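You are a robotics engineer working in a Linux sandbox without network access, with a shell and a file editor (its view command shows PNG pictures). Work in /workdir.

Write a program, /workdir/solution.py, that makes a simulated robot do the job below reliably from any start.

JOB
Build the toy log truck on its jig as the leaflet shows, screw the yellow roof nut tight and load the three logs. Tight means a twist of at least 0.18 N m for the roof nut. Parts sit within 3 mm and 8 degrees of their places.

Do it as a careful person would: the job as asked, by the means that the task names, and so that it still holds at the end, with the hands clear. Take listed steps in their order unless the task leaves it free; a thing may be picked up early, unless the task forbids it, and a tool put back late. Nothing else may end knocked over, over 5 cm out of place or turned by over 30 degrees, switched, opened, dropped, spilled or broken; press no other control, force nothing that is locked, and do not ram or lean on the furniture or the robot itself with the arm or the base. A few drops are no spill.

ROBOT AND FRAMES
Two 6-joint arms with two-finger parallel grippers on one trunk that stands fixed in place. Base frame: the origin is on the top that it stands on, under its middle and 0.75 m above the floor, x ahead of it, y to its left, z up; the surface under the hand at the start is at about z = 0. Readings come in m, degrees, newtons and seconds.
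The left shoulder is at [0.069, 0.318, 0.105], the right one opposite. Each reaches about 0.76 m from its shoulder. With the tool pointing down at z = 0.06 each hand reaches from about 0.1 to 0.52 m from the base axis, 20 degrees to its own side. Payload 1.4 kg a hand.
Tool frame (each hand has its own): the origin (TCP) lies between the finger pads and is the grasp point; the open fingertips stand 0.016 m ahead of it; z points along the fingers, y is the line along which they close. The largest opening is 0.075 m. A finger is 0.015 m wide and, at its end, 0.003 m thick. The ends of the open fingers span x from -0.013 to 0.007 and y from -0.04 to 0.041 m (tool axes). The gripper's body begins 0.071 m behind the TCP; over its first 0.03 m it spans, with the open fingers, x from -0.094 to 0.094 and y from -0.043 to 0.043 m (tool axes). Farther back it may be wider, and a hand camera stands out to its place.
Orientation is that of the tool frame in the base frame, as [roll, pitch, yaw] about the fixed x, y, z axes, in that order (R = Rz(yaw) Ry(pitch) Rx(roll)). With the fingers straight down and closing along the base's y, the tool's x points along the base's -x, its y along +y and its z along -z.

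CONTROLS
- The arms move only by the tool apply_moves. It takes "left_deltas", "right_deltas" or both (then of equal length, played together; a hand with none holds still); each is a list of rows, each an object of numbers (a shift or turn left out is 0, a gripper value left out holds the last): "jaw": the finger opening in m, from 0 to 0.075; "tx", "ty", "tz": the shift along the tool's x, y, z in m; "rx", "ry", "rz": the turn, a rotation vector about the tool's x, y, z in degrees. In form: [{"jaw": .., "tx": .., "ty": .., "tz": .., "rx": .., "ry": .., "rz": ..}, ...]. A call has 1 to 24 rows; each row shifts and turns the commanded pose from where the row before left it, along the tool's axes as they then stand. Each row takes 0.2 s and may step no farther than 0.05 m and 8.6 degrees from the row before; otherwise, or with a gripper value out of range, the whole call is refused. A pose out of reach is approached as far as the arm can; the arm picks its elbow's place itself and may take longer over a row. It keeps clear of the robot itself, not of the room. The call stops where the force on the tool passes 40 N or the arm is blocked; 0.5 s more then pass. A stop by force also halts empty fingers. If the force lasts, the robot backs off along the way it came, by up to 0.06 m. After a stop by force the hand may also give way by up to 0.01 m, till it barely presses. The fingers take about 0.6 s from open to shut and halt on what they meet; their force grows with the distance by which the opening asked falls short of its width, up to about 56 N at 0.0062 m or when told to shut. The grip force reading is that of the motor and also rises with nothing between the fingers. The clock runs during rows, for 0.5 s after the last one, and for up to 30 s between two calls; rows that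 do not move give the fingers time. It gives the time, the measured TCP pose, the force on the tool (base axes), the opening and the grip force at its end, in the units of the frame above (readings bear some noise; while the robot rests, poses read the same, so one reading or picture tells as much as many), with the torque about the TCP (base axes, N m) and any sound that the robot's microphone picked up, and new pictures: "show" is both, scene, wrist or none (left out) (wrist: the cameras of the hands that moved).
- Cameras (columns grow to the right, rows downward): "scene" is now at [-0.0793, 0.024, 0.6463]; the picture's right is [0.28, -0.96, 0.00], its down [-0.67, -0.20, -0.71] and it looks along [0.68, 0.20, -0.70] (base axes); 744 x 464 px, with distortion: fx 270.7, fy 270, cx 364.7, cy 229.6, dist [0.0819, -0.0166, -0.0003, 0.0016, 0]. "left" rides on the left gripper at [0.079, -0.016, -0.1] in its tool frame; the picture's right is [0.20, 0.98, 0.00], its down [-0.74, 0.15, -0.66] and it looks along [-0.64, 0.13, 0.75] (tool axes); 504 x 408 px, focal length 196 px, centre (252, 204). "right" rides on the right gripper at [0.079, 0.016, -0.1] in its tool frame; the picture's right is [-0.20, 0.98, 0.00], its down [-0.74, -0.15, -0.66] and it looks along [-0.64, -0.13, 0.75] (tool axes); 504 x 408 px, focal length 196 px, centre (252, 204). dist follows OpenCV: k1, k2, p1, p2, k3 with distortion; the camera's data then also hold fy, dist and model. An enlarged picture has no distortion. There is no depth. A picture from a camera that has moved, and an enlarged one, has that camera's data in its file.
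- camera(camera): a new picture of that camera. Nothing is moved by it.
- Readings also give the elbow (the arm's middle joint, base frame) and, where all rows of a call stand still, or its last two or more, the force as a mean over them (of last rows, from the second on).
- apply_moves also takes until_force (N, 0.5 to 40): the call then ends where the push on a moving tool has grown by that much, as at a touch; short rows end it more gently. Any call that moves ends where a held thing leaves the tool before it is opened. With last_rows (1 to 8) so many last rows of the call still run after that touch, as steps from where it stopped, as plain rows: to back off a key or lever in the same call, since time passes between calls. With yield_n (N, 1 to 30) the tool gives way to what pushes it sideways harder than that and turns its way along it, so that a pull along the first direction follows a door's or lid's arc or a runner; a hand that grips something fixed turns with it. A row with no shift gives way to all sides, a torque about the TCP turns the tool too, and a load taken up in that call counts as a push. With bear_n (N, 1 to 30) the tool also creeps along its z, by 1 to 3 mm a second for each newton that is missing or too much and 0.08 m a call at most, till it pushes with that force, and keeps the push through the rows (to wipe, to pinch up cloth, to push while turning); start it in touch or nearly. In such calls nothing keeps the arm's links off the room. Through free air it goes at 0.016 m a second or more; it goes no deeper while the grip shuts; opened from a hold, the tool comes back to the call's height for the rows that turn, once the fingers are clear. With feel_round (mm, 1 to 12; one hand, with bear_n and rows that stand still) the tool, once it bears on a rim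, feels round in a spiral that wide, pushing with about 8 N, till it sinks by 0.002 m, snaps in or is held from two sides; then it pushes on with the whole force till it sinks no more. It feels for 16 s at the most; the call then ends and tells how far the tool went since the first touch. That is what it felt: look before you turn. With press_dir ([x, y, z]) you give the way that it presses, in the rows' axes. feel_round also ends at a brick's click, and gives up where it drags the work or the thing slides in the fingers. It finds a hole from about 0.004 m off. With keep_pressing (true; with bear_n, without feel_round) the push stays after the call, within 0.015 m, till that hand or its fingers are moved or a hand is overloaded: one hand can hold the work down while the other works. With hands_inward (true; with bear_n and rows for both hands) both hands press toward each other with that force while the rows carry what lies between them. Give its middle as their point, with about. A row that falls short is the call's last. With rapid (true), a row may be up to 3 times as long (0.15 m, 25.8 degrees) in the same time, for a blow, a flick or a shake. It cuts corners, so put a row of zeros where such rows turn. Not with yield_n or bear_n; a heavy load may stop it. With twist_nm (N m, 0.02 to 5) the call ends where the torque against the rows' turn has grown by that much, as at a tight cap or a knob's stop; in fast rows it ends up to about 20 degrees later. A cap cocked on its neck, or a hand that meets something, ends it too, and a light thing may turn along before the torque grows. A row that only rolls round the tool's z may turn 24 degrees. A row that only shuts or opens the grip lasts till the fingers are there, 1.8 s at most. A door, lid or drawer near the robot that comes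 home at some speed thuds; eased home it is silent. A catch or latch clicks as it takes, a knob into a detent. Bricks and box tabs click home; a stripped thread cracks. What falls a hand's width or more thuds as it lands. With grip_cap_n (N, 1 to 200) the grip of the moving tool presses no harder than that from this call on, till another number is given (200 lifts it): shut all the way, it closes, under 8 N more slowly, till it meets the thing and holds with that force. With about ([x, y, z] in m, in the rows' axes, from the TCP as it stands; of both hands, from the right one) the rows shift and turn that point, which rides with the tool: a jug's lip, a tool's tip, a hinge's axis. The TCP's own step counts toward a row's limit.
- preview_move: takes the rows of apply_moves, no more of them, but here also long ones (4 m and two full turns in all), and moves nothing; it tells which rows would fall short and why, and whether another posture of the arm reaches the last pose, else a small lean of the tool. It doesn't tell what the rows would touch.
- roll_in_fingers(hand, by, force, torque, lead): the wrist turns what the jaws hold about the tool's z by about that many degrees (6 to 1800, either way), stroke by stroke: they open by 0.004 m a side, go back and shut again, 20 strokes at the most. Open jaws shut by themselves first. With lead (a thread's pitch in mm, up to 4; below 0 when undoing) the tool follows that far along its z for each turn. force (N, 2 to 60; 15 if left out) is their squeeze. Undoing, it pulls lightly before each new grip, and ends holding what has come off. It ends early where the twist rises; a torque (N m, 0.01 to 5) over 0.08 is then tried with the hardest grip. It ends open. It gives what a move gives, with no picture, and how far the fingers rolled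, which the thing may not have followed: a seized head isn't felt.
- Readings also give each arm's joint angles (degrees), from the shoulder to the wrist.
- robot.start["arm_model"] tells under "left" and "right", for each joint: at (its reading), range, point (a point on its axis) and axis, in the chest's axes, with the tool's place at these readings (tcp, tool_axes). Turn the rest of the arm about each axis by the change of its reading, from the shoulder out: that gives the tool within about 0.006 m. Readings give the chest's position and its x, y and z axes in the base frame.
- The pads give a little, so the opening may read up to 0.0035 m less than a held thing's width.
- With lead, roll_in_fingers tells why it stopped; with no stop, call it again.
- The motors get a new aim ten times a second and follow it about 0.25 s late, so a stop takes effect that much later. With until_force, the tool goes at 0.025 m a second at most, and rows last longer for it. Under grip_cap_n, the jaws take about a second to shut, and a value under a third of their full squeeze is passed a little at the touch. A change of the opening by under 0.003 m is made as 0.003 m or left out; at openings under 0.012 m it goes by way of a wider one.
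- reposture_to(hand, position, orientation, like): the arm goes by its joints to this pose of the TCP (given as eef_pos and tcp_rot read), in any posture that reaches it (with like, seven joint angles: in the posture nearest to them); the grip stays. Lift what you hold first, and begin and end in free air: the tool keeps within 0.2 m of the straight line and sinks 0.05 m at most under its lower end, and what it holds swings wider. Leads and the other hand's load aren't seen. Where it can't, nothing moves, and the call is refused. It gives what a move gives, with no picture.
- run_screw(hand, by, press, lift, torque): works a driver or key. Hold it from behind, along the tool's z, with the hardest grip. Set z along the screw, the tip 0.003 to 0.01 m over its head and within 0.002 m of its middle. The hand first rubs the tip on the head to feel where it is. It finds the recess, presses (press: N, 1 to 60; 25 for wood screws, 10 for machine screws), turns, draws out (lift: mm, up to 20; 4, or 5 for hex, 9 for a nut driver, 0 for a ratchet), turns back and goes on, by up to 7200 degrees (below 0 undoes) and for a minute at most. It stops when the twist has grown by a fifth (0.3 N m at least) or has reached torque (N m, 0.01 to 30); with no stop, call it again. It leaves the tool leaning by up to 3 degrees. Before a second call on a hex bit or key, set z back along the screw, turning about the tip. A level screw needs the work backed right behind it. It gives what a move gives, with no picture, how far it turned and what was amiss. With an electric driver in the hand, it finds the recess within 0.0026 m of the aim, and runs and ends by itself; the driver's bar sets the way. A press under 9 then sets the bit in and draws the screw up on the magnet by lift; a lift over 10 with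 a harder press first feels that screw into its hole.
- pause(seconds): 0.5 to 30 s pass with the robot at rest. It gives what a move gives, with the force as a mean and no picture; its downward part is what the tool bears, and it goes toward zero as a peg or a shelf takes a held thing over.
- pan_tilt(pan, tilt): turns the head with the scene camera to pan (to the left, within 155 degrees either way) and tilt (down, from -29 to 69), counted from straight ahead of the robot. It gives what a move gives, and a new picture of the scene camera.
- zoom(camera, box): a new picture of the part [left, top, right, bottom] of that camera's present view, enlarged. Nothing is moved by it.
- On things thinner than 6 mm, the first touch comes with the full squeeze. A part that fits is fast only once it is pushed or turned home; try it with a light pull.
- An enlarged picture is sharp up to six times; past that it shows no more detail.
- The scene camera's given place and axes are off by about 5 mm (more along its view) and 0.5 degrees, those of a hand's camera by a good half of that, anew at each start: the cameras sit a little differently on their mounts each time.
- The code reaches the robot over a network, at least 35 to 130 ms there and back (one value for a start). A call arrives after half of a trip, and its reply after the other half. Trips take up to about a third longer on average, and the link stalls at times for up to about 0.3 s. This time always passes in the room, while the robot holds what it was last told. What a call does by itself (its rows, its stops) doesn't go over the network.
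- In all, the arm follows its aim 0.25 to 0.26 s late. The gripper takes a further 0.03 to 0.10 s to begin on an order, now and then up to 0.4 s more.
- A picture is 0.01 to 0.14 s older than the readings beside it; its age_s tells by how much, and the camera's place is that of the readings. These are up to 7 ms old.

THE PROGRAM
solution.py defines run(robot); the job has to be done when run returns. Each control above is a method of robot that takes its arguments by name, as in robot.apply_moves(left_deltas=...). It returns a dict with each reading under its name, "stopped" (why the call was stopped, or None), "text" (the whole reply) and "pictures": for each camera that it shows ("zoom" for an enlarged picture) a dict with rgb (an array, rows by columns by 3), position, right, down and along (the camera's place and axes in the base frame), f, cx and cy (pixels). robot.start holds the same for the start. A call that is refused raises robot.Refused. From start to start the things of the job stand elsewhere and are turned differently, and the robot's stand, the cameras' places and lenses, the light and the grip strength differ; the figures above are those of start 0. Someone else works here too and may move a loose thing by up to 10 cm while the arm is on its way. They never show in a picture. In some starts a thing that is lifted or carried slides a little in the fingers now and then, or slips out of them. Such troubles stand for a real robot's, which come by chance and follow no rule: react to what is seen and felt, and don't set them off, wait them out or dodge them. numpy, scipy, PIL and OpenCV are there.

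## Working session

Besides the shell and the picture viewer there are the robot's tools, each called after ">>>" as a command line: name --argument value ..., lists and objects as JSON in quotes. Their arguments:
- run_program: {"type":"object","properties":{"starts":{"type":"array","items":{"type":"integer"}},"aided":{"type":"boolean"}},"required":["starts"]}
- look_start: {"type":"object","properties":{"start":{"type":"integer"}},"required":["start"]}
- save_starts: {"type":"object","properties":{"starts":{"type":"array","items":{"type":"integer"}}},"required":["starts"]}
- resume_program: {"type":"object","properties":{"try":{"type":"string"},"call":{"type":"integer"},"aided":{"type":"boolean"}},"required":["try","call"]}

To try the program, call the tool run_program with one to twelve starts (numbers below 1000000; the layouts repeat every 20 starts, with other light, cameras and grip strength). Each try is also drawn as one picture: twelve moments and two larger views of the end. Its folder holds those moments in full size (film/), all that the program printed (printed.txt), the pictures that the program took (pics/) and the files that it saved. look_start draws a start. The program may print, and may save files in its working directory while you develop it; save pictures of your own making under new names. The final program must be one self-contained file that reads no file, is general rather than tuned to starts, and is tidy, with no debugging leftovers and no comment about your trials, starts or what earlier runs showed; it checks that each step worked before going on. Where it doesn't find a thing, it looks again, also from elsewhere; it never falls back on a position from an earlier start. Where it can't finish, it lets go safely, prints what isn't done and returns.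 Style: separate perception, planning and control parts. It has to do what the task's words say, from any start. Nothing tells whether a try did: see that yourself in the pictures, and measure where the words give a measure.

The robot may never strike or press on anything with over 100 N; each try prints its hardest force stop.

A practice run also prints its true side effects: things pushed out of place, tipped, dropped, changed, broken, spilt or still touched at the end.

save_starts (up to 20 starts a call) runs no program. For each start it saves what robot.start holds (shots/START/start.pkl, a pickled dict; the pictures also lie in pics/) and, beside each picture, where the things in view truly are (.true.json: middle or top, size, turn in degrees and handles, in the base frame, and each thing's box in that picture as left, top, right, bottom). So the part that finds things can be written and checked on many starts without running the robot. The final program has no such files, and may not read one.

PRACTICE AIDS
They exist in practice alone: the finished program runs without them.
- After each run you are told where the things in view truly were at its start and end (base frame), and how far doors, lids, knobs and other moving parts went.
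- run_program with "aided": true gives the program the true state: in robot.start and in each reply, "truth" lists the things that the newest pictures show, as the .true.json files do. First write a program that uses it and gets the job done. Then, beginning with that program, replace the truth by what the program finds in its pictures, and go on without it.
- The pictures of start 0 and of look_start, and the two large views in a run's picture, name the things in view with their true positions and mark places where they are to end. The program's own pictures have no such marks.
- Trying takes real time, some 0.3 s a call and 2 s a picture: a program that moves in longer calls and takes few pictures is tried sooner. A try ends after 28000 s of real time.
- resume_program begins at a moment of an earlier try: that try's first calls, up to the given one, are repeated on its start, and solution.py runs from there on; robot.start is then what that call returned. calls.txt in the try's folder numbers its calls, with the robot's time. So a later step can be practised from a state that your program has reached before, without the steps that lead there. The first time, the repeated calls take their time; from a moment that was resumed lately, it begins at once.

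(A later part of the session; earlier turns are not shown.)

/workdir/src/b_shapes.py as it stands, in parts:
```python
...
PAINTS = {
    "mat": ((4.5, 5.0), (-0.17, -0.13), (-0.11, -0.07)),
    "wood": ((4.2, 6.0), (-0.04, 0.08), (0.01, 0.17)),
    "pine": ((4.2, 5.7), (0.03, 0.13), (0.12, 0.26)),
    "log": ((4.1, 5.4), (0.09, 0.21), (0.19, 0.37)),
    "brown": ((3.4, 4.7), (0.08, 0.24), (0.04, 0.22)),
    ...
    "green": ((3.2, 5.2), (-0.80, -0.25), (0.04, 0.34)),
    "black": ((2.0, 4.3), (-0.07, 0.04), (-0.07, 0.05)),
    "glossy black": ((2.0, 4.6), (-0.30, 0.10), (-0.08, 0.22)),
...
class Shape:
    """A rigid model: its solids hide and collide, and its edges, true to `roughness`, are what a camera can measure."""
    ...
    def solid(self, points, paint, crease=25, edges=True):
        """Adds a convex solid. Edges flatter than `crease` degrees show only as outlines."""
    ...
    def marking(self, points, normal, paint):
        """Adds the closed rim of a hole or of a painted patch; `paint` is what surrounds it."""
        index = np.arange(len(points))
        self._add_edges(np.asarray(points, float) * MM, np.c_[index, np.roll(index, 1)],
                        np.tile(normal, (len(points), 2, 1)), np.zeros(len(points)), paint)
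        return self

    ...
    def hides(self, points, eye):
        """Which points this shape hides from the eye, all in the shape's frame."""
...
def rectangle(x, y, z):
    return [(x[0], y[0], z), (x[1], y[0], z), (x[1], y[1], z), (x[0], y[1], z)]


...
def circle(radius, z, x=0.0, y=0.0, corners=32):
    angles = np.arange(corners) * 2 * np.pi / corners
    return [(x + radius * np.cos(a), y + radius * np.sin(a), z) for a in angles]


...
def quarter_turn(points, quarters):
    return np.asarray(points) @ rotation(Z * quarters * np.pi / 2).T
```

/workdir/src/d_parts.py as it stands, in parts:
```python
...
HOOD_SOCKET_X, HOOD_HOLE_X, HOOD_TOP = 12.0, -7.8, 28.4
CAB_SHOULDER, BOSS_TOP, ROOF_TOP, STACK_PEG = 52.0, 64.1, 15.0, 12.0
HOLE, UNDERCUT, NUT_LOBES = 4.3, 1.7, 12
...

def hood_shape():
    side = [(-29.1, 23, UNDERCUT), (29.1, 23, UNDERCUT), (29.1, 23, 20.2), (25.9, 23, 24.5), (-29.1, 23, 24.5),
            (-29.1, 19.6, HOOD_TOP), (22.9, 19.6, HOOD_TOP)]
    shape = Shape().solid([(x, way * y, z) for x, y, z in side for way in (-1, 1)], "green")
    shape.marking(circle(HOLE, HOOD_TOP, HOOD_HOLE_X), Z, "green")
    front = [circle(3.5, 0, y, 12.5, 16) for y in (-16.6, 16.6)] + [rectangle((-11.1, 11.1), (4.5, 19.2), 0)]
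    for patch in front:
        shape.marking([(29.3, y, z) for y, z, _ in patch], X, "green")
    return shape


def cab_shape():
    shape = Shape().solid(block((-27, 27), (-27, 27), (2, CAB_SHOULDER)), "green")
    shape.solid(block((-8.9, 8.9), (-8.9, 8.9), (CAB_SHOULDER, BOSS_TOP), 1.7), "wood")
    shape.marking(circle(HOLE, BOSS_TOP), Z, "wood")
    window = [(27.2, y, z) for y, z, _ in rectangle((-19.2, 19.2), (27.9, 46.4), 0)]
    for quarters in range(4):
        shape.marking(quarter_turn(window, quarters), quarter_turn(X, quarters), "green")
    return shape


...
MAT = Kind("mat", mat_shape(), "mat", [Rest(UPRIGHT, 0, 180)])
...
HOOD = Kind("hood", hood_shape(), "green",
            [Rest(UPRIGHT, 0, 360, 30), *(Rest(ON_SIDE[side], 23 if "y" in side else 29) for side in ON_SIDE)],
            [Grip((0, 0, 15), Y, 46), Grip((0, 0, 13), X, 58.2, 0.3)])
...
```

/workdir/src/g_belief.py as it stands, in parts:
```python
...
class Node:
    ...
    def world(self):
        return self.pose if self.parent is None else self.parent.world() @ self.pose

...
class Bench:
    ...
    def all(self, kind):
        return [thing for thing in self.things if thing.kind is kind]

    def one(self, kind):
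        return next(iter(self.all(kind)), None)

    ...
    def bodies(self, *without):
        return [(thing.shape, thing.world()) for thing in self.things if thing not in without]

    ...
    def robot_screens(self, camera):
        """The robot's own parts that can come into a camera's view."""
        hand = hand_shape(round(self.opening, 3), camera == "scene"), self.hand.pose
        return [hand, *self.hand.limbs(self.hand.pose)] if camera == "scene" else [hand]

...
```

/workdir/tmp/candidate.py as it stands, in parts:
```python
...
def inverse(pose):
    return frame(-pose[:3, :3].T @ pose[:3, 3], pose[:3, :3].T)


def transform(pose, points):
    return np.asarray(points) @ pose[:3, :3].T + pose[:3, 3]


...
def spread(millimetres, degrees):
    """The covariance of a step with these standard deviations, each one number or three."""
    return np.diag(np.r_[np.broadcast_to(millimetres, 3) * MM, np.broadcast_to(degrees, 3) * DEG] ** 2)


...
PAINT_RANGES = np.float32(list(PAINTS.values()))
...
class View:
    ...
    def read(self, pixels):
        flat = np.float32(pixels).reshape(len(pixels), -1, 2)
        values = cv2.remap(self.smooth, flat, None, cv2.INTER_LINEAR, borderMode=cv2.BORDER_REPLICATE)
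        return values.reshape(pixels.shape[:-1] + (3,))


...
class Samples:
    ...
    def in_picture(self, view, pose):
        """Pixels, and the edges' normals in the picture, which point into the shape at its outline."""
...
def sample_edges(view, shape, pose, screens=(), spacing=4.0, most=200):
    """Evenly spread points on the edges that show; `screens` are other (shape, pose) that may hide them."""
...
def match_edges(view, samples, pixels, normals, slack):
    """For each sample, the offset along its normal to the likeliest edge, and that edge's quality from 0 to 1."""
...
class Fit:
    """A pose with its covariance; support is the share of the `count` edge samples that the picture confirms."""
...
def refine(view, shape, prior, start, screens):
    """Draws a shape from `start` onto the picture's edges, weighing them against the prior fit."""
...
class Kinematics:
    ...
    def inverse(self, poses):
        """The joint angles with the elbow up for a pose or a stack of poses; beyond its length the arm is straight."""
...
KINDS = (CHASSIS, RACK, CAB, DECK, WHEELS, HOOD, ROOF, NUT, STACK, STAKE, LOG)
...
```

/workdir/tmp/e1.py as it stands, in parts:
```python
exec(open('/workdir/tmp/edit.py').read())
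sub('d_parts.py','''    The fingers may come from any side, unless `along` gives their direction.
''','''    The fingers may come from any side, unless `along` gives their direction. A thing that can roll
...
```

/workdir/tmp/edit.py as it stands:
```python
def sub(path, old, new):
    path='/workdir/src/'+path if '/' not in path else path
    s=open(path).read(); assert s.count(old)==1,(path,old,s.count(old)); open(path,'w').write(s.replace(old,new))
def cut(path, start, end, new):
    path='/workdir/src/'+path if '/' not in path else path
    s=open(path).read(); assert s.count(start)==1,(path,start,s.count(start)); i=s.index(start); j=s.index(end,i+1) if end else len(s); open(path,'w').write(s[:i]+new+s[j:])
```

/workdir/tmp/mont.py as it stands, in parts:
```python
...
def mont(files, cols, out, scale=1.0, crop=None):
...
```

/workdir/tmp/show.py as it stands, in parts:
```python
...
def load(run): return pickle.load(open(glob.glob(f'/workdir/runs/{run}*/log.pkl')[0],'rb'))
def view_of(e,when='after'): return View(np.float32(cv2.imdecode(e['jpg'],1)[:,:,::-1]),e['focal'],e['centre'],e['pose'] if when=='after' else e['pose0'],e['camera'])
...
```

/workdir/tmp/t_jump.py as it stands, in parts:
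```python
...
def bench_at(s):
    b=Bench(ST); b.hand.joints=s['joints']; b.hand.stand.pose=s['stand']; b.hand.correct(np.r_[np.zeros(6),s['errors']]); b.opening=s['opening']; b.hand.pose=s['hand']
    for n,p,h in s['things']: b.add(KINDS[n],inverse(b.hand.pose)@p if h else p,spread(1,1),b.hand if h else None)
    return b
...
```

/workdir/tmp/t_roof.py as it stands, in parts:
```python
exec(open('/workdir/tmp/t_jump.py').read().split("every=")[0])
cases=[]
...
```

View /workdir/tmp/m.png

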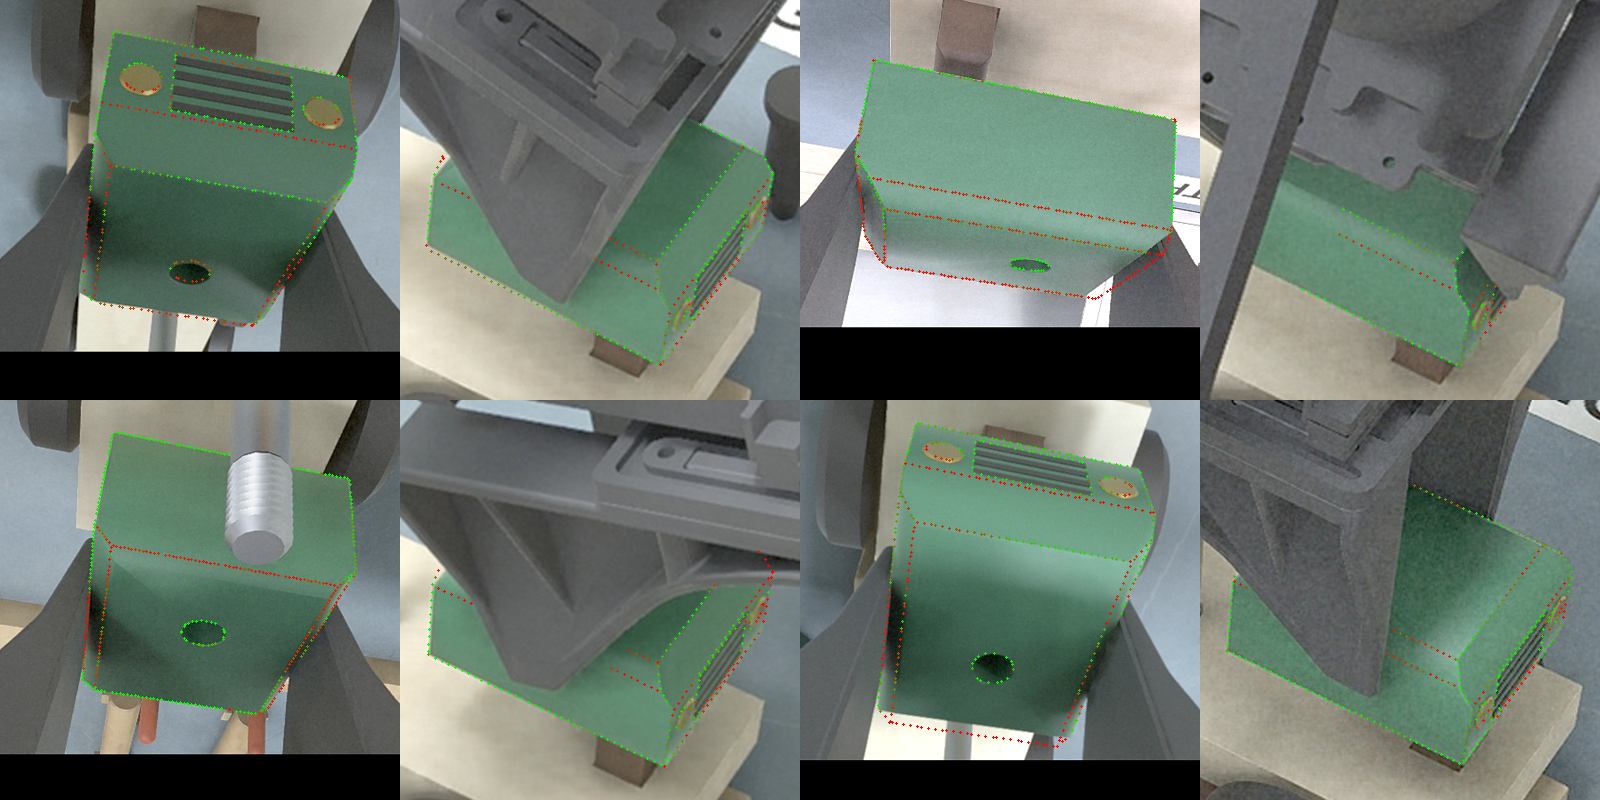

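```bash
cd /workdir; cat tmp/snapb.py; cat > tmp/t_sup.py <<'E'
exec(open('/workdir/tmp/snapb.py').read())
import collections
S=collections.defaultdict(list)
for run in sys.argv[1:]:
    for e in load(run)['log']:
        for n,s,c,*_ in e['fits']:
            if c>40: S[n,e['camera']+('z' if e['focal']>400 else '')].append(s)
for n in sorted({k[0] for k in S}):
    print(f'{n:14}',' | '.join(f"{c} {np.percentile(S[n,c],(3,15,50)).round(2).tolist()}" for c in ('left','leftz','scenez') if S[n,c]))
E
python3 tmp/t_sup.py 031_start9 031_start12 031_start13 031_start14 031_start15 031_start16 031_start17 031_start18 031_start19
```

```text
exec(open('/workdir/tmp/show.py').read().split("if __name__")[0])
def bench_of(run,i):
    e=load(run)['log'][i]; s=e['after']; b=Bench(pickle.load(open('/workdir/shots/0/start.pkl','rb')))
    b.hand.joints=s['joints']; b.hand.stand.pose=s['stand']; b.hand.correct(np.r_[np.zeros(6),s['errors']]); b.opening=s['opening']; b.hand.pose=s['hand']
    for n,p,h in s['things']:
        t=b.add(KINDS[n],inverse(b.hand.pose)@p if h else p,spread(1,1),b.hand if h else None)
    return b
cab            left [0.51, 0.64, 0.78] | leftz [0.37, 0.57, 0.76] | scenez [0.64, 0.76, 0.83]
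chassis        left [0.54, 0.59, 0.68] | leftz [0.47, 0.55, 0.63] | scenez [0.5, 0.57, 0.64]
deck           left [0.66, 0.79, 0.89] | leftz [0.65, 0.79, 0.87] | scenez [0.73, 0.81, 0.87]
exhaust stack  left [0.53, 0.63, 0.7] | leftz [0.51, 0.63, 0.7] | scenez [0.58, 0.62, 0.69]
hood           left [0.4, 0.51, 0.6] | leftz [0.32, 0.37, 0.5] | scenez [0.34, 0.48, 0.53]
log            left [0.6, 0.67, 0.75] | leftz [0.6, 0.7, 0.77] | scenez [0.45, 0.61, 0.7]
mat            left [0.36, 0.6, 0.79] | leftz [0.41, 0.72, 0.79] | scenez [0.34, 0.6, 0.78]
roof           left [0.44, 0.55, 0.69] | leftz [0.26, 0.4, 0.51] | scenez [0.47, 0.6, 0.64]
roof nut       left [0.75, 0.79, 0.83] | leftz [0.73, 0.79, 0.84] | scenez [0.74, 0.81, 0.85]
stake          left [0.64, 0.7, 0.75] | leftz [0.4, 0.7, 0.76] | scenez [0.57, 0.66, 0.8]
stake rack     left [0.54, 0.71, 0.81] | leftz [0.47, 0.58, 0.78] | scenez [0.82, 0.87, 0.93]
wheel set      left [0.49, 0.58, 0.66] | leftz [0.42, 0.58, 0.68] | scenez [0.56, 0.65, 0.72]
```

```bash
cd /workdir; cat > tmp/t_fit.py <<'E'
# generic: gather views of one kind, evaluate/optimise shape parameters
exec(open('/workdir/tmp/t_jump.py').read().split("every=")[0])
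def gather(kind,runs,per=8,least=0.4):
    cases=[]
    for run in runs:
        L=load(run)['log']; E=[e for e in L if e['focal']>400 and any(n==kind.name and c>150 and s>least for n,s,c,*_ in e['fits'])]
        E=[e for e in E if e['tag'].endswith(kind.name.split()[-1]) or kind.name in e['tag']] + E[::12]
        for e in [E[i] for i in np.unique(np.linspace(0,len(E)-1,per).astype(int))] if E else []:
            s=e['after']; b=bench_at(s); v=view_of(e); v.pose=s['scene'] if e['camera']=='scene' else s['hand']@s['mount']
            t=max(b.all(kind),key=lambda t:len(sample_edges(v,t.shape,t.world(),b.bodies(t,b.one(MAT)))))
            scr=[(sh,p) for sh,p in b.bodies(t,b.one(MAT))+b.robot_screens(e['camera'])]
            scr=[(sh,p) for sh,p in scr if sh.hides(transform(inverse(p)@t.world(),t.shape.probes),transform(inverse(p),v.pose[:3,3])).any()]
            cases.append([v,t.world(),scr,run,e['i']])
    return cases
def score(shape,cases,keep=False):
    out=[]
    for c in cases:
        f=refine(c[0],shape,Fit(c[1],spread(1.5,1.5)),c[1],c[2]); out.append(f.support)
        if keep: c[1]=f.pose
    return np.array(out)
def optimise(make,p,cases,steps=(0.8,0.4,0.2),fixed=()):
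    p=dict(p); best=score(make(**p),cases).mean(); print('start',best,flush=True)
    for step in steps:
        for k in p:
            if k in fixed: continue
            for way in (1,-1):
                moved=False
                while (s:=score(make(**{**p,k:p[k]+way*step}),cases).mean())>best+1e-3: best=s; p[k]+=way*step; moved=True
                if moved: break
        score(make(**p),cases,True); best=score(make(**p),cases).mean(); print(step,round(best,3),{k:round(v,2) for k,v in p.items()},flush=True)
    return p
def sheet(shape,cases,idx,cols=4,size=360):
    ims=[]
    for i in idx:
        v,pose,scr=cases[i][:3]; f=refine(v,shape,Fit(pose,spread(1.5,1.5)),pose,scr)
        sm=sample_edges(v,shape,f.pose,scr); px,nr=sm.in_picture(v,f.pose); off,q=match_edges(v,sm,px,nr,np.full(len(px),1.5))
        c=(px.min(0)+px.max(0))/2; sc=size/np.ptp(px,axis=0).max()/1.15
        M=np.float32([[sc,0,size/2-sc*c[0]],[0,sc,size/2-sc*c[1]]])
        im=cv2.warpAffine((255*(v.rgb[:,:,::-1].clip(0,255)/255)**.7).astype('u1'),M,(size,size),flags=cv2.INTER_CUBIC)
        for p,qq in zip(px,q): cv2.circle(im,tuple((M@np.r_[p,1]).astype(int)),1,(0,int(255*qq),int(255*(1-qq))),-1)
        cv2.putText(im,f'{i} {f.support:.2f}',(3,14),0,.5,(0,255,255)); ims.append(im)
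    mont(ims,cols,'/workdir/tmp/m.png')
RUNS=['031_start%d'%n for n in (9,12,13,14,15,16,17,18,19)]
E
cat > tmp/f_hood.py <<'E'
exec(open('/workdir/tmp/t_fit.py').read())
PAINTS['gg']=((3.2,5.5),(-0.8,-0.08),(-0.02,0.34)); PAINT_RANGES=np.float32(list(PAINTS.values()))
cases=gather(HOOD,RUNS,7); print(len(cases),score(HOOD.shape,cases).mean())
def make(L=29.1,W=23,U=UNDERCUT,fz=20.2,sz=24.5,cy=3.4,cx=3.0,fx=22.9,top=HOOD_TOP,hole=HOOD_HOLE_X,lz=12.5,ly=16.6,lr=3.5,lx=1,g0=4.5,g1=19.2,gw=11.1,crease=60):
    sx=L+(fx-L)*(sz-fz)/(top-fz)
    side=[(-L,W,U),(L,W,U),(L,W,fz),(sx,W,sz),(-L,W,sz),(-L+cx,W-cy,top),(fx,W-cy,top)]
    shape=Shape().solid([(x,way*y,z) for x,y,z in side for way in (-1,1)],'gg',crease)
    shape.marking(circle(HOLE,top,hole),Z,'gg')
    for patch,x in [(circle(lr,0,y,lz,16),L+lx) for y in (-ly,ly)]+[(rectangle((-gw,gw),(g0,g1),0),L+.2)]:
        shape.marking([(x,y,z) for y,z,_ in patch],X,'gg')
    return shape
print(score(make(cx=0.01,lx=.2),cases).mean(),score(make(),cases,True).mean())
p=optimise(make,dict(cx=3.0,cy=3.4,sz=24.5,fz=20.2,fx=22.9,U=UNDERCUT,L=29.1,W=23,hole=HOOD_HOLE_X,lz=12.5,ly=16.6,lr=3.5,lx=1,g0=4.5,g1=19.2,gw=11.1),cases)
s=score(make(**p),cases); print(np.sort(s).round(2)); o=np.argsort(s); sheet(make(**p),cases,list(o[:4])+list(o[len(o)//2:][:4]))
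E
time python3 tmp/f_hood.py
```

```text
62 0.5417608973590847
0.7308682482954113 0.7770100812425369
start 0.7796755432646377
0.8 0.804 {'cx': 3.8, 'cy': 4.2, 'sz': 24.5, 'fz': 20.2, 'fx': 22.9, 'U': 1.7, 'L': 29.1, 'W': 23, 'hole': -7.8, 'lz': 14.1, 'ly': 16.6, 'lr': 3.5, 'lx': 1, 'g0': 4.5, 'g1': 19.2, 'gw': 11.1}
0.4 0.811 {'cx': 3.8, 'cy': 4.2, 'sz': 24.5, 'fz': 20.2, 'fx': 22.5, 'U': 1.7, 'L': 29.1, 'W': 23, 'hole': -7.8, 'lz': 14.1, 'ly': 16.6, 'lr': 3.9, 'lx': 1, 'g0': 4.9, 'g1': 19.2, 'gw': 11.1}
0.2 0.813 {'cx': 3.8, 'cy': 4.2, 'sz': 24.5, 'fz': 20.2, 'fx': 22.5, 'U': 1.7, 'L': 29.1, 'W': 23, 'hole': -7.8, 'lz': 14.1, 'ly': 16.6, 'lr': 3.7, 'lx': 0.8, 'g0': 4.9, 'g1': 19.2, 'gw': 11.1}
[0.68 0.7  0.73 0.73 0.73 0.73 0.73 0.75 0.75 0.75 0.76 0.76 0.76 0.78 0.78 0.79 0.79 0.79 0.8  0.8  0.8  0.81 0.81 0.81 0.81 0.81 0.81 0.82 0.82 0.82 0.82 0.82 0.82 0.83 0.83 0.83 0.83 0.83 0.83
 0.83 0.84 0.84 0.84 0.84 0.84 0.84 0.84 0.84 0.84 0.85 0.86 0.86 0.86 0.86 0.86 0.87 0.87 0.88 0.88 0.89 0.89 0.93]
real	1m0.520s
user	1m0.291s
sys	0m0.388s
```

View /workdir/tmp/m.png

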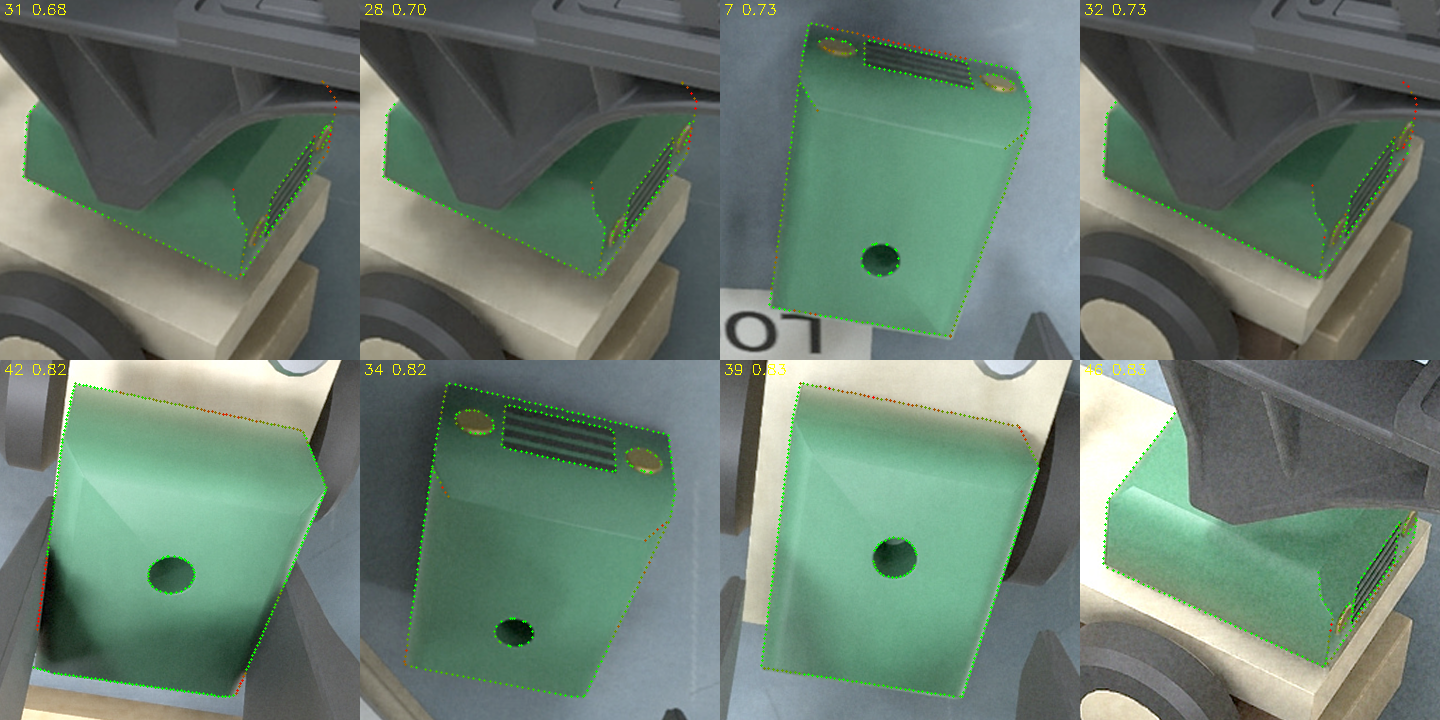

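```bash
cd /workdir; cat > /tmp/e.py <<'E'
exec(open('/workdir/tmp/edit.py').read())
sub('b_shapes.py','''    "black": ''','''    "glossy green": ((3.2, 5.5), (-0.80, -0.08), (-0.02, 0.34)),
    "black": ''')
cut('d_parts.py','def hood_shape','def cab_shape','''def hood_shape():
    side = [(-29.1, 23, UNDERCUT), (29.1, 23, UNDERCUT), (29.1, 23, 20.2), (25.6, 23, 24.5), (-29.1, 23, 24.5),
            (-25.2, 19, HOOD_TOP), (22.5, 19, HOOD_TOP)]
    shape = Shape().solid([(x, way * y, z) for x, y, z in side for way in (-1, 1)], "glossy green", crease=60)
    shape.marking(circle(HOLE, HOOD_TOP, HOOD_HOLE_X), Z, "glossy green")
    lamps_and_grille = [circle(3.7, 29.9, y, 14.1, 16) for y in (-16.6, 16.6)] + [rectangle((-11.1, 11.1), (4.9, 19.2), 29.3)]
    for patch in lamps_and_grille:
        shape.marking(np.roll(patch, 1, 1), X, "glossy green")
    return shape


''')
E
python3 /tmp/e.py; cat > tmp/f_any.py <<'E'
exec(open('/workdir/tmp/t_fit.py').read())
kind=KINDS[sys.argv[1]]; cases=gather(kind,RUNS,8,0.2); s=score(kind.shape,cases); print(np.percentile(s,(0,10,50,90)).round(2)); o=np.argsort(s); n=len(o)
sheet(kind.shape,cases,[o[i] for i in (0,1,3,5,8,12,n//3,n//2)])
E
python3 tmp/f_any.py cab
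```

```text
[0.64 0.77 0.83 0.88]
```

View /workdir/tmp/m.png

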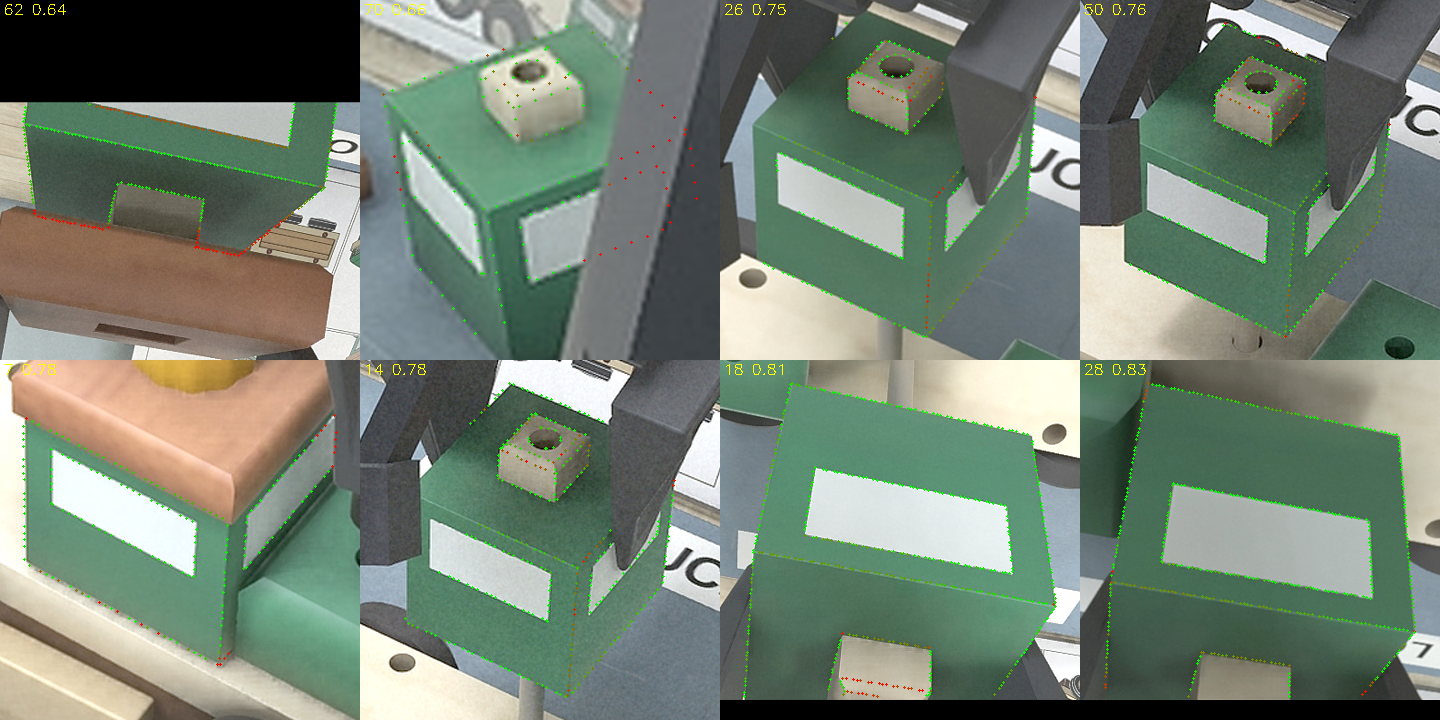

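```bash
cd /workdir; python3 - <<'E'
exec(open('/workdir/tmp/edit.py').read())
sub('d_parts.py','(2, CAB_SHOULDER)), "green")','(2, CAB_SHOULDER)), "glossy green")')
sub('d_parts.py','quarter_turn(X, quarters), "green")','quarter_turn(X, quarters), "glossy green")')
E
python3 tmp/f_any.py "wheel set"; cp tmp/m.png tmp/m1.png; python3 tmp/f_any.py "exhaust stack"; python3 -c "
import cv2,numpy as np
cv2.imwrite('tmp/m.png',cv2.resize(np.vstack([cv2.imread('tmp/m1.png'),cv2.imread('tmp/m.png')]),None,fx=.9,fy=.9,interpolation=cv2.INTER_AREA))"
```

```text
[0.59 0.65 0.7  0.77]
[0.61 0.63 0.71 0.76]
```

View /workdir/tmp/m.png

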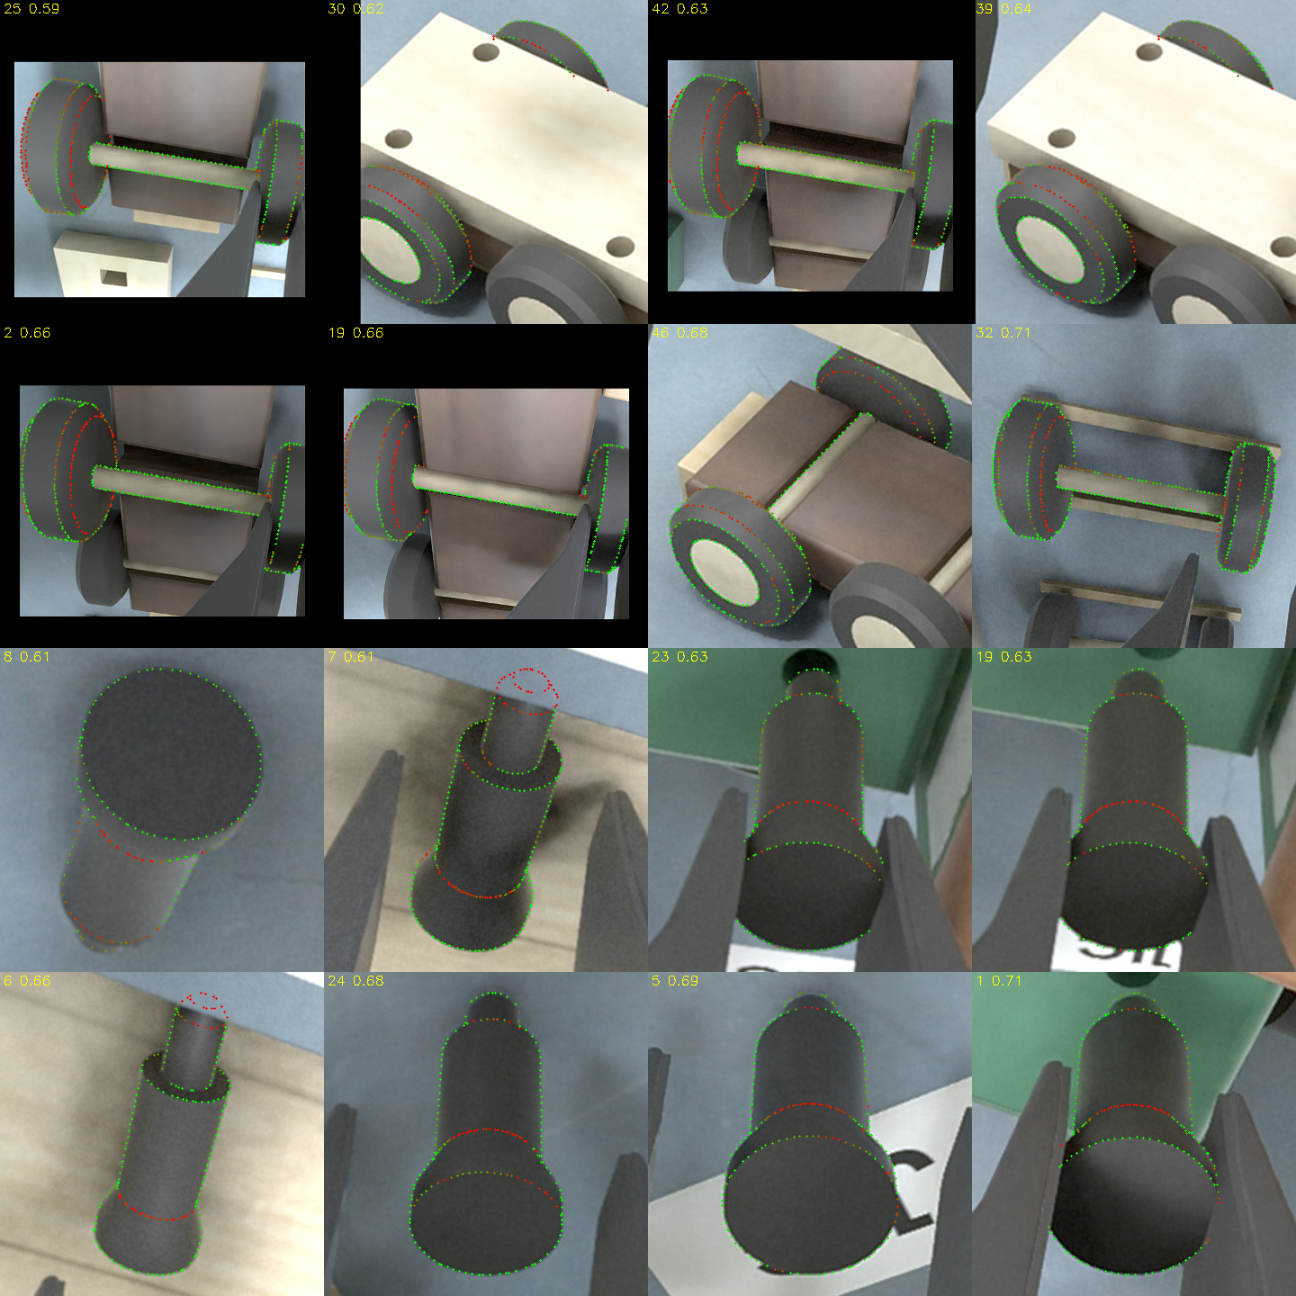

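```bash
cd /workdir; for r in runs/027* runs/031*; do awk -v r=$(basename $r) '/=====/{on=1} on&&/(forget|found|MISHAP)/{sub(/^\[ *[0-9.]+ /,""); gsub(/ +/," "); s=s" | "substr($0,1,62)} END{print r,substr(s,1,900)}' $r/log.txt; done | sed 's/MISHAP in [a-z_]* /!/g; s/\. / /g'
```

```text
027_start10  | c269] forget hood [477 630 26.] 2 | c269] !the hood lies otherwise than it seemed | c271] forget roof [477 731 19.] 1 | c280] found hood [476 630 26.] [ 0 -0 1.] | c281] forget hood [476 630 26.] 0 | c285] forget hood [476 630 26.] 2 | c285] !the hood lies otherwise than it seemed | c296] found hood [480 630 26.] [ 0 -0 1.] | c297] forget hood [480 630 26.] 0 | c301] forget hood [480 630 26.] 0 | c333] !the hood slid in the fingers | c347] forget hood [237 566 40.] 0 | c363] found hood [238 567 26.] [0 0 1.] | c364] forget hood [238 567 26.] 0 | c369] forget hood [235 563 28.] 0 | c488] !the cab does not go in | c556] found roof [477 731 19.] [ 0 -0 1.] | c561] forget roof [478 732 19.] 2 | c561] !the roof lies otherwise than it seemed | c572] found roof [477 731 19.]
027_start2  | c83] forget wheel set [265 609 35.] 0 | c242] forget hood [429 443 26.] 0 | c354] forget roof [476 649 19.] 0 | c391] forget roof nut [164 106 15.] 0 | c391] found roof nut [164 106 18.] [-0.45 -0.01 0.89] | c591] !the exhaust stack slid in the finge | c641] !the exhaust stack does not go in | c661] !the exhaust stack slid in the finge | c671] forget exhaust stack [226 531 39.] 0 | c681] found exhaust stack [-707 1348 7.] [0.93 0.34 0.12] | c682] !no way is found to bring the exhaust  | c685] !no way is found to bring the exhaust  | c688] !no way is found to bring the exhaust  | c691] !no way is found to bring the exhaust  | c694] !no way is found to bring the exhaust  | c697] !no way is found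 to bring the 
027_start3  | c80] forget wheel set [264 615 35.] 0 | c171] !the arm was stopped (stopped in row 3 ( | c172] !the arm was stopped (stopped in row 1 ( | c173] forget deck [363 628 54.] 0 | c177] forget deck [363 628 54.] 2 | c177] found deck [389 631 20.] [-0 -0 1.] | c177] !the deck lies otherwise than it seemed | c237] forget hood [486 377 26.] 0 | c242] found hood [486 377 26.] [-0 -0 1.] | c243] forget hood [486 377 26.] 0 | c247] forget hood [486 377 26.] 0 | c377] forget roof [486 732 19.] 0 | c413] forget roof nut [171 73 11.] 0 | c413] found roof nut [170 73 17.] [-0.42 -0.03 0.91] | c611] !the exhaust stack slid in the finge | c634] forget stake [408 80 39.] 1 | c638] found stake [412 81 39.] [-0 0 1.] | c674] forget stake [304 81 39.] 1 | c674] forget log [273 -30 20.] 1 | c678] found stak
027_start5  | c172] !the deck slid in the fingers | c221] forget hood [492 614 26.] 0 | c336] forget roof [473 733 19.] 0 | c391] !the arm was stopped (stopped in row 3 ( | c392] forget roof nut [280 452 62.] 0 | c396] found roof nut [277 451 22.] [-0 0 1.] | c657] !the roof nut does not get tight | c946] forget stake [404 82 39.] 0 | c1059] !the log slid in the fingers | c1064] !the log slid in the fingers | c1088] !the log 2 does not sit in its place | c1091] !no way is found to bring the log 2 f | c1094] !no way is found to bring the log 2 f | c1097] !no way is found to bring the log 2 f | c1100] !no way is found to bring the log 2 f | c1103] !no way is found to bring the log 2 f | c1
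027_start6  | c75] forget wheel set [260 613 35.] 0 | c216] forget hood [470 631 26.] 0 | c323] forget roof [470 732 20.] 0 | c527] forget log [264 -32 20.] 1 | c531] found log [264 -32 20.] [-0 1 0.] | c535] forget exhaust stack [446 -49 33.] 0 | c761] forget stake [403 81 39.] 0
027_start7  | c75] forget wheel set [268 607 35.] 0 | c229] forget hood [462 643 26.] 0 | c429] forget roof nut [236 530 28.] 0 | c445] found roof nut [237 535 22.] [ 0 -0 1.] | c446] forget roof nut [237 535 22.] 0 | c446] found roof nut [234 532 26.] [-0.05 -0.29 0.95] | c724] forget log [266 -38 20.] 1 | c728] found log [266 -38 20.] [ 0.01 1 -0 ]
027_start8  | c233] forget hood [474 636 26.] 0 | c345] forget roof [473 737 19.] 0
027_start9  | c113] forget wheel set [257 699 35.] 0 | c225] forget hood [468 633 26.] 2 | c225] !the hood lies otherwise than it seemed | c227] forget roof [469 750 19.] 1 | c231] found hood [476 395 34.] [-0.28 -0.96 0 ] | c232] forget hood [476 395 34.] 0 | c237] found hood [466 633 26.] [ 0 -0 1.] | c238] forget hood [466 633 26.] 0 | c242] forget hood [466 633 26.] 2 | c242] !the hood lies otherwise than it seemed | c244] forget cab [450 339 44.] 1 | c248] found cab [476 409 44.] [0 0 1.] | c253] found hood [481 637 26.] [0 0 1.] | c254] forget hood [481 637 26.] 0 | c258] forget hood [482 638 26.] 0 | c270] !the hood slid in the fingers | c279] forget hood [243 582 37.] 0 | c283] found roof [470 750 19.] [-0 -0 1.] | c295] found hood [246 579 26.] [-0 0 1.] | c296] forget hood [246 579 26.] 0 | c300] 
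031_start11  | c36] forget wheel set [261 530 35.] False | c225] forget hood [483 447 26.] False | c326] forget roof [479 656 19.] False | c362] !no way is found to bring the roof nut | c365] !no way is found to bring the roof nut | c368] !no way is found to bring the roof nut | c370] !no way is found to bring the roof nut | c372] !no way is found to bring the roof nut | c374] !no way is found to bring the roof nut | c376] !no way is found to bring the roof nut | c378] !no way is found to bring the roof nut | c380] !no way is found to bring the roof nut | c382] !no way is found to bring the roof nut | c384] !no way is found to bring the roof nut | c386] !no way is found to bring th
031_start12  | c73] forget wheel set [267 613 35.] False | c111] forget wheel set [267 698 35.] False | c163] !the arm was stopped (stopped in row 6 ( | c165] forget deck [397 581 171.] True | c174] found deck [384 632 20.] [0 0 1.] | c234] forget cab [430 344 43.] True | c243] forget hood [454 430 26.] False | c277] forget roof [467 621 19.] True | c286] found cab [430 343 44.] [0 0 1.] | c365] found roof [467 621 19.] [-0 -0 1.] | c366] forget roof [467 621 19.] False | c370] forget roof [467 621 19.] False | c584] forget exhaust stack [555 241 7.] False | c588] forget exhaust stack [555 241 7.] False | c612] forget exhaust stack [432 555 40.] False | c616] found exhaust stack [441 544 18.] [-0.87 0.48 0.12] | c617] forget exhaust stack [441 544 18.] False | c622] forget exhaust stack [441 544 18.] False | c692] forget log [269 -33 20.] Tru
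031_start13  | c258] forget hood [464 555 26.] False | c369] forget roof [474 730 19.] False | c606] !the fingers met something on their way to | c694] forget stake [304 79 39.] True | c698] found stake [296 78 39.] [-0 -0 1.]
031_start14  | c36] forget wheel set [261 522 35.] False | c127] forget wheel set [262 692 35.] False | c237] forget hood [472 623 26.] False
031_start15  | c272] forget hood [475 603 26.] True | c272] !the hood lies otherwise than it seemed | c274] forget roof [475 731 19.] True | c283] found hood [420 621 26.] [-0 0 1.] | c284] forget hood [420 621 26.] False | c288] forget hood [420 621 26.] False | c505] found roof [475 731 19.] [ 0 -0 1.] | c506] forget roof [475 731 19.] False | c510] forget roof [475 731 19.] False | c527] !the roof slid in the fingers | c543] !the roof slid in the fingers | c870] forget log [268 -33 20.] True | c874] found log [268 -33 20.] [ 0 1 -0.] | c954] forget stake [407 79 39.] True | c958] found stake [407 79 39.] [0 0 1.]
031_start16  | c265] forget hood [473 571 26.] False | c301] !the hood does not sit in its place | c304] forget hood [348 234 72.] False | c308] forget hood [348 233 74.] False | c406] forget roof [461 729 19.] False | c450] forget roof nut [171 -42 11.] False | c450] found roof nut [170 -40 17.] [-0.46 0.01 0.89]
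031_start17  | c313] forget hood [459 417 26.] False | c681] !the exhaust stack slid in the finge | c756] forget log [271 -37 20.] True | c760] found log [271 -37 20.] [0.01 1 0 ] | c1039] !the fingers met something on their way t
031_start18  | c276] forget hood [469 639 26.] False | c375] forget roof [451 757 19.] False | c393] !the roof slid in the fingers | c404] !the roof slid in the fingers | c1038] forget wheel set [346 433 36.] True | c1042] found wheel set [344 433 35.] [ 1 -0.02 -0 ] | c1043] !no way is found to bring the rear wh | c1046] !no way is found to bring the rear wh | c1049] !no way is found to bring the rear wh | c1052] !no way is found to bring the rear wh | c1055] !no way is found to bring the rear wh | c1058] !no way is found to bring the rear wh | c1061] !no way is found to bring the rear wh | c1064] !no way is found to bring the rear wh | c1067] !no way is found to bring the rear wh | c1070] 
031_start19  | c219] forget hood [475 335 26.] False | c223] forget hood [475 335 26.] False | c323] forget roof [465 705 19.] True | c323] !the roof lies otherwise than it seemed | c333] found roof [386 681 19.] [ 0 -0 1.] | c337] forget roof [386 681 20.] False
031_start9  | c219] forget hood [468 633 26.] False | c354] !the roof slid in the fingers | c360] !the roof slid in the fingers | c547] forget log [268 -32 20.] True | c551] found log [268 -32 20.] [-0.01 1 0 ]
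```

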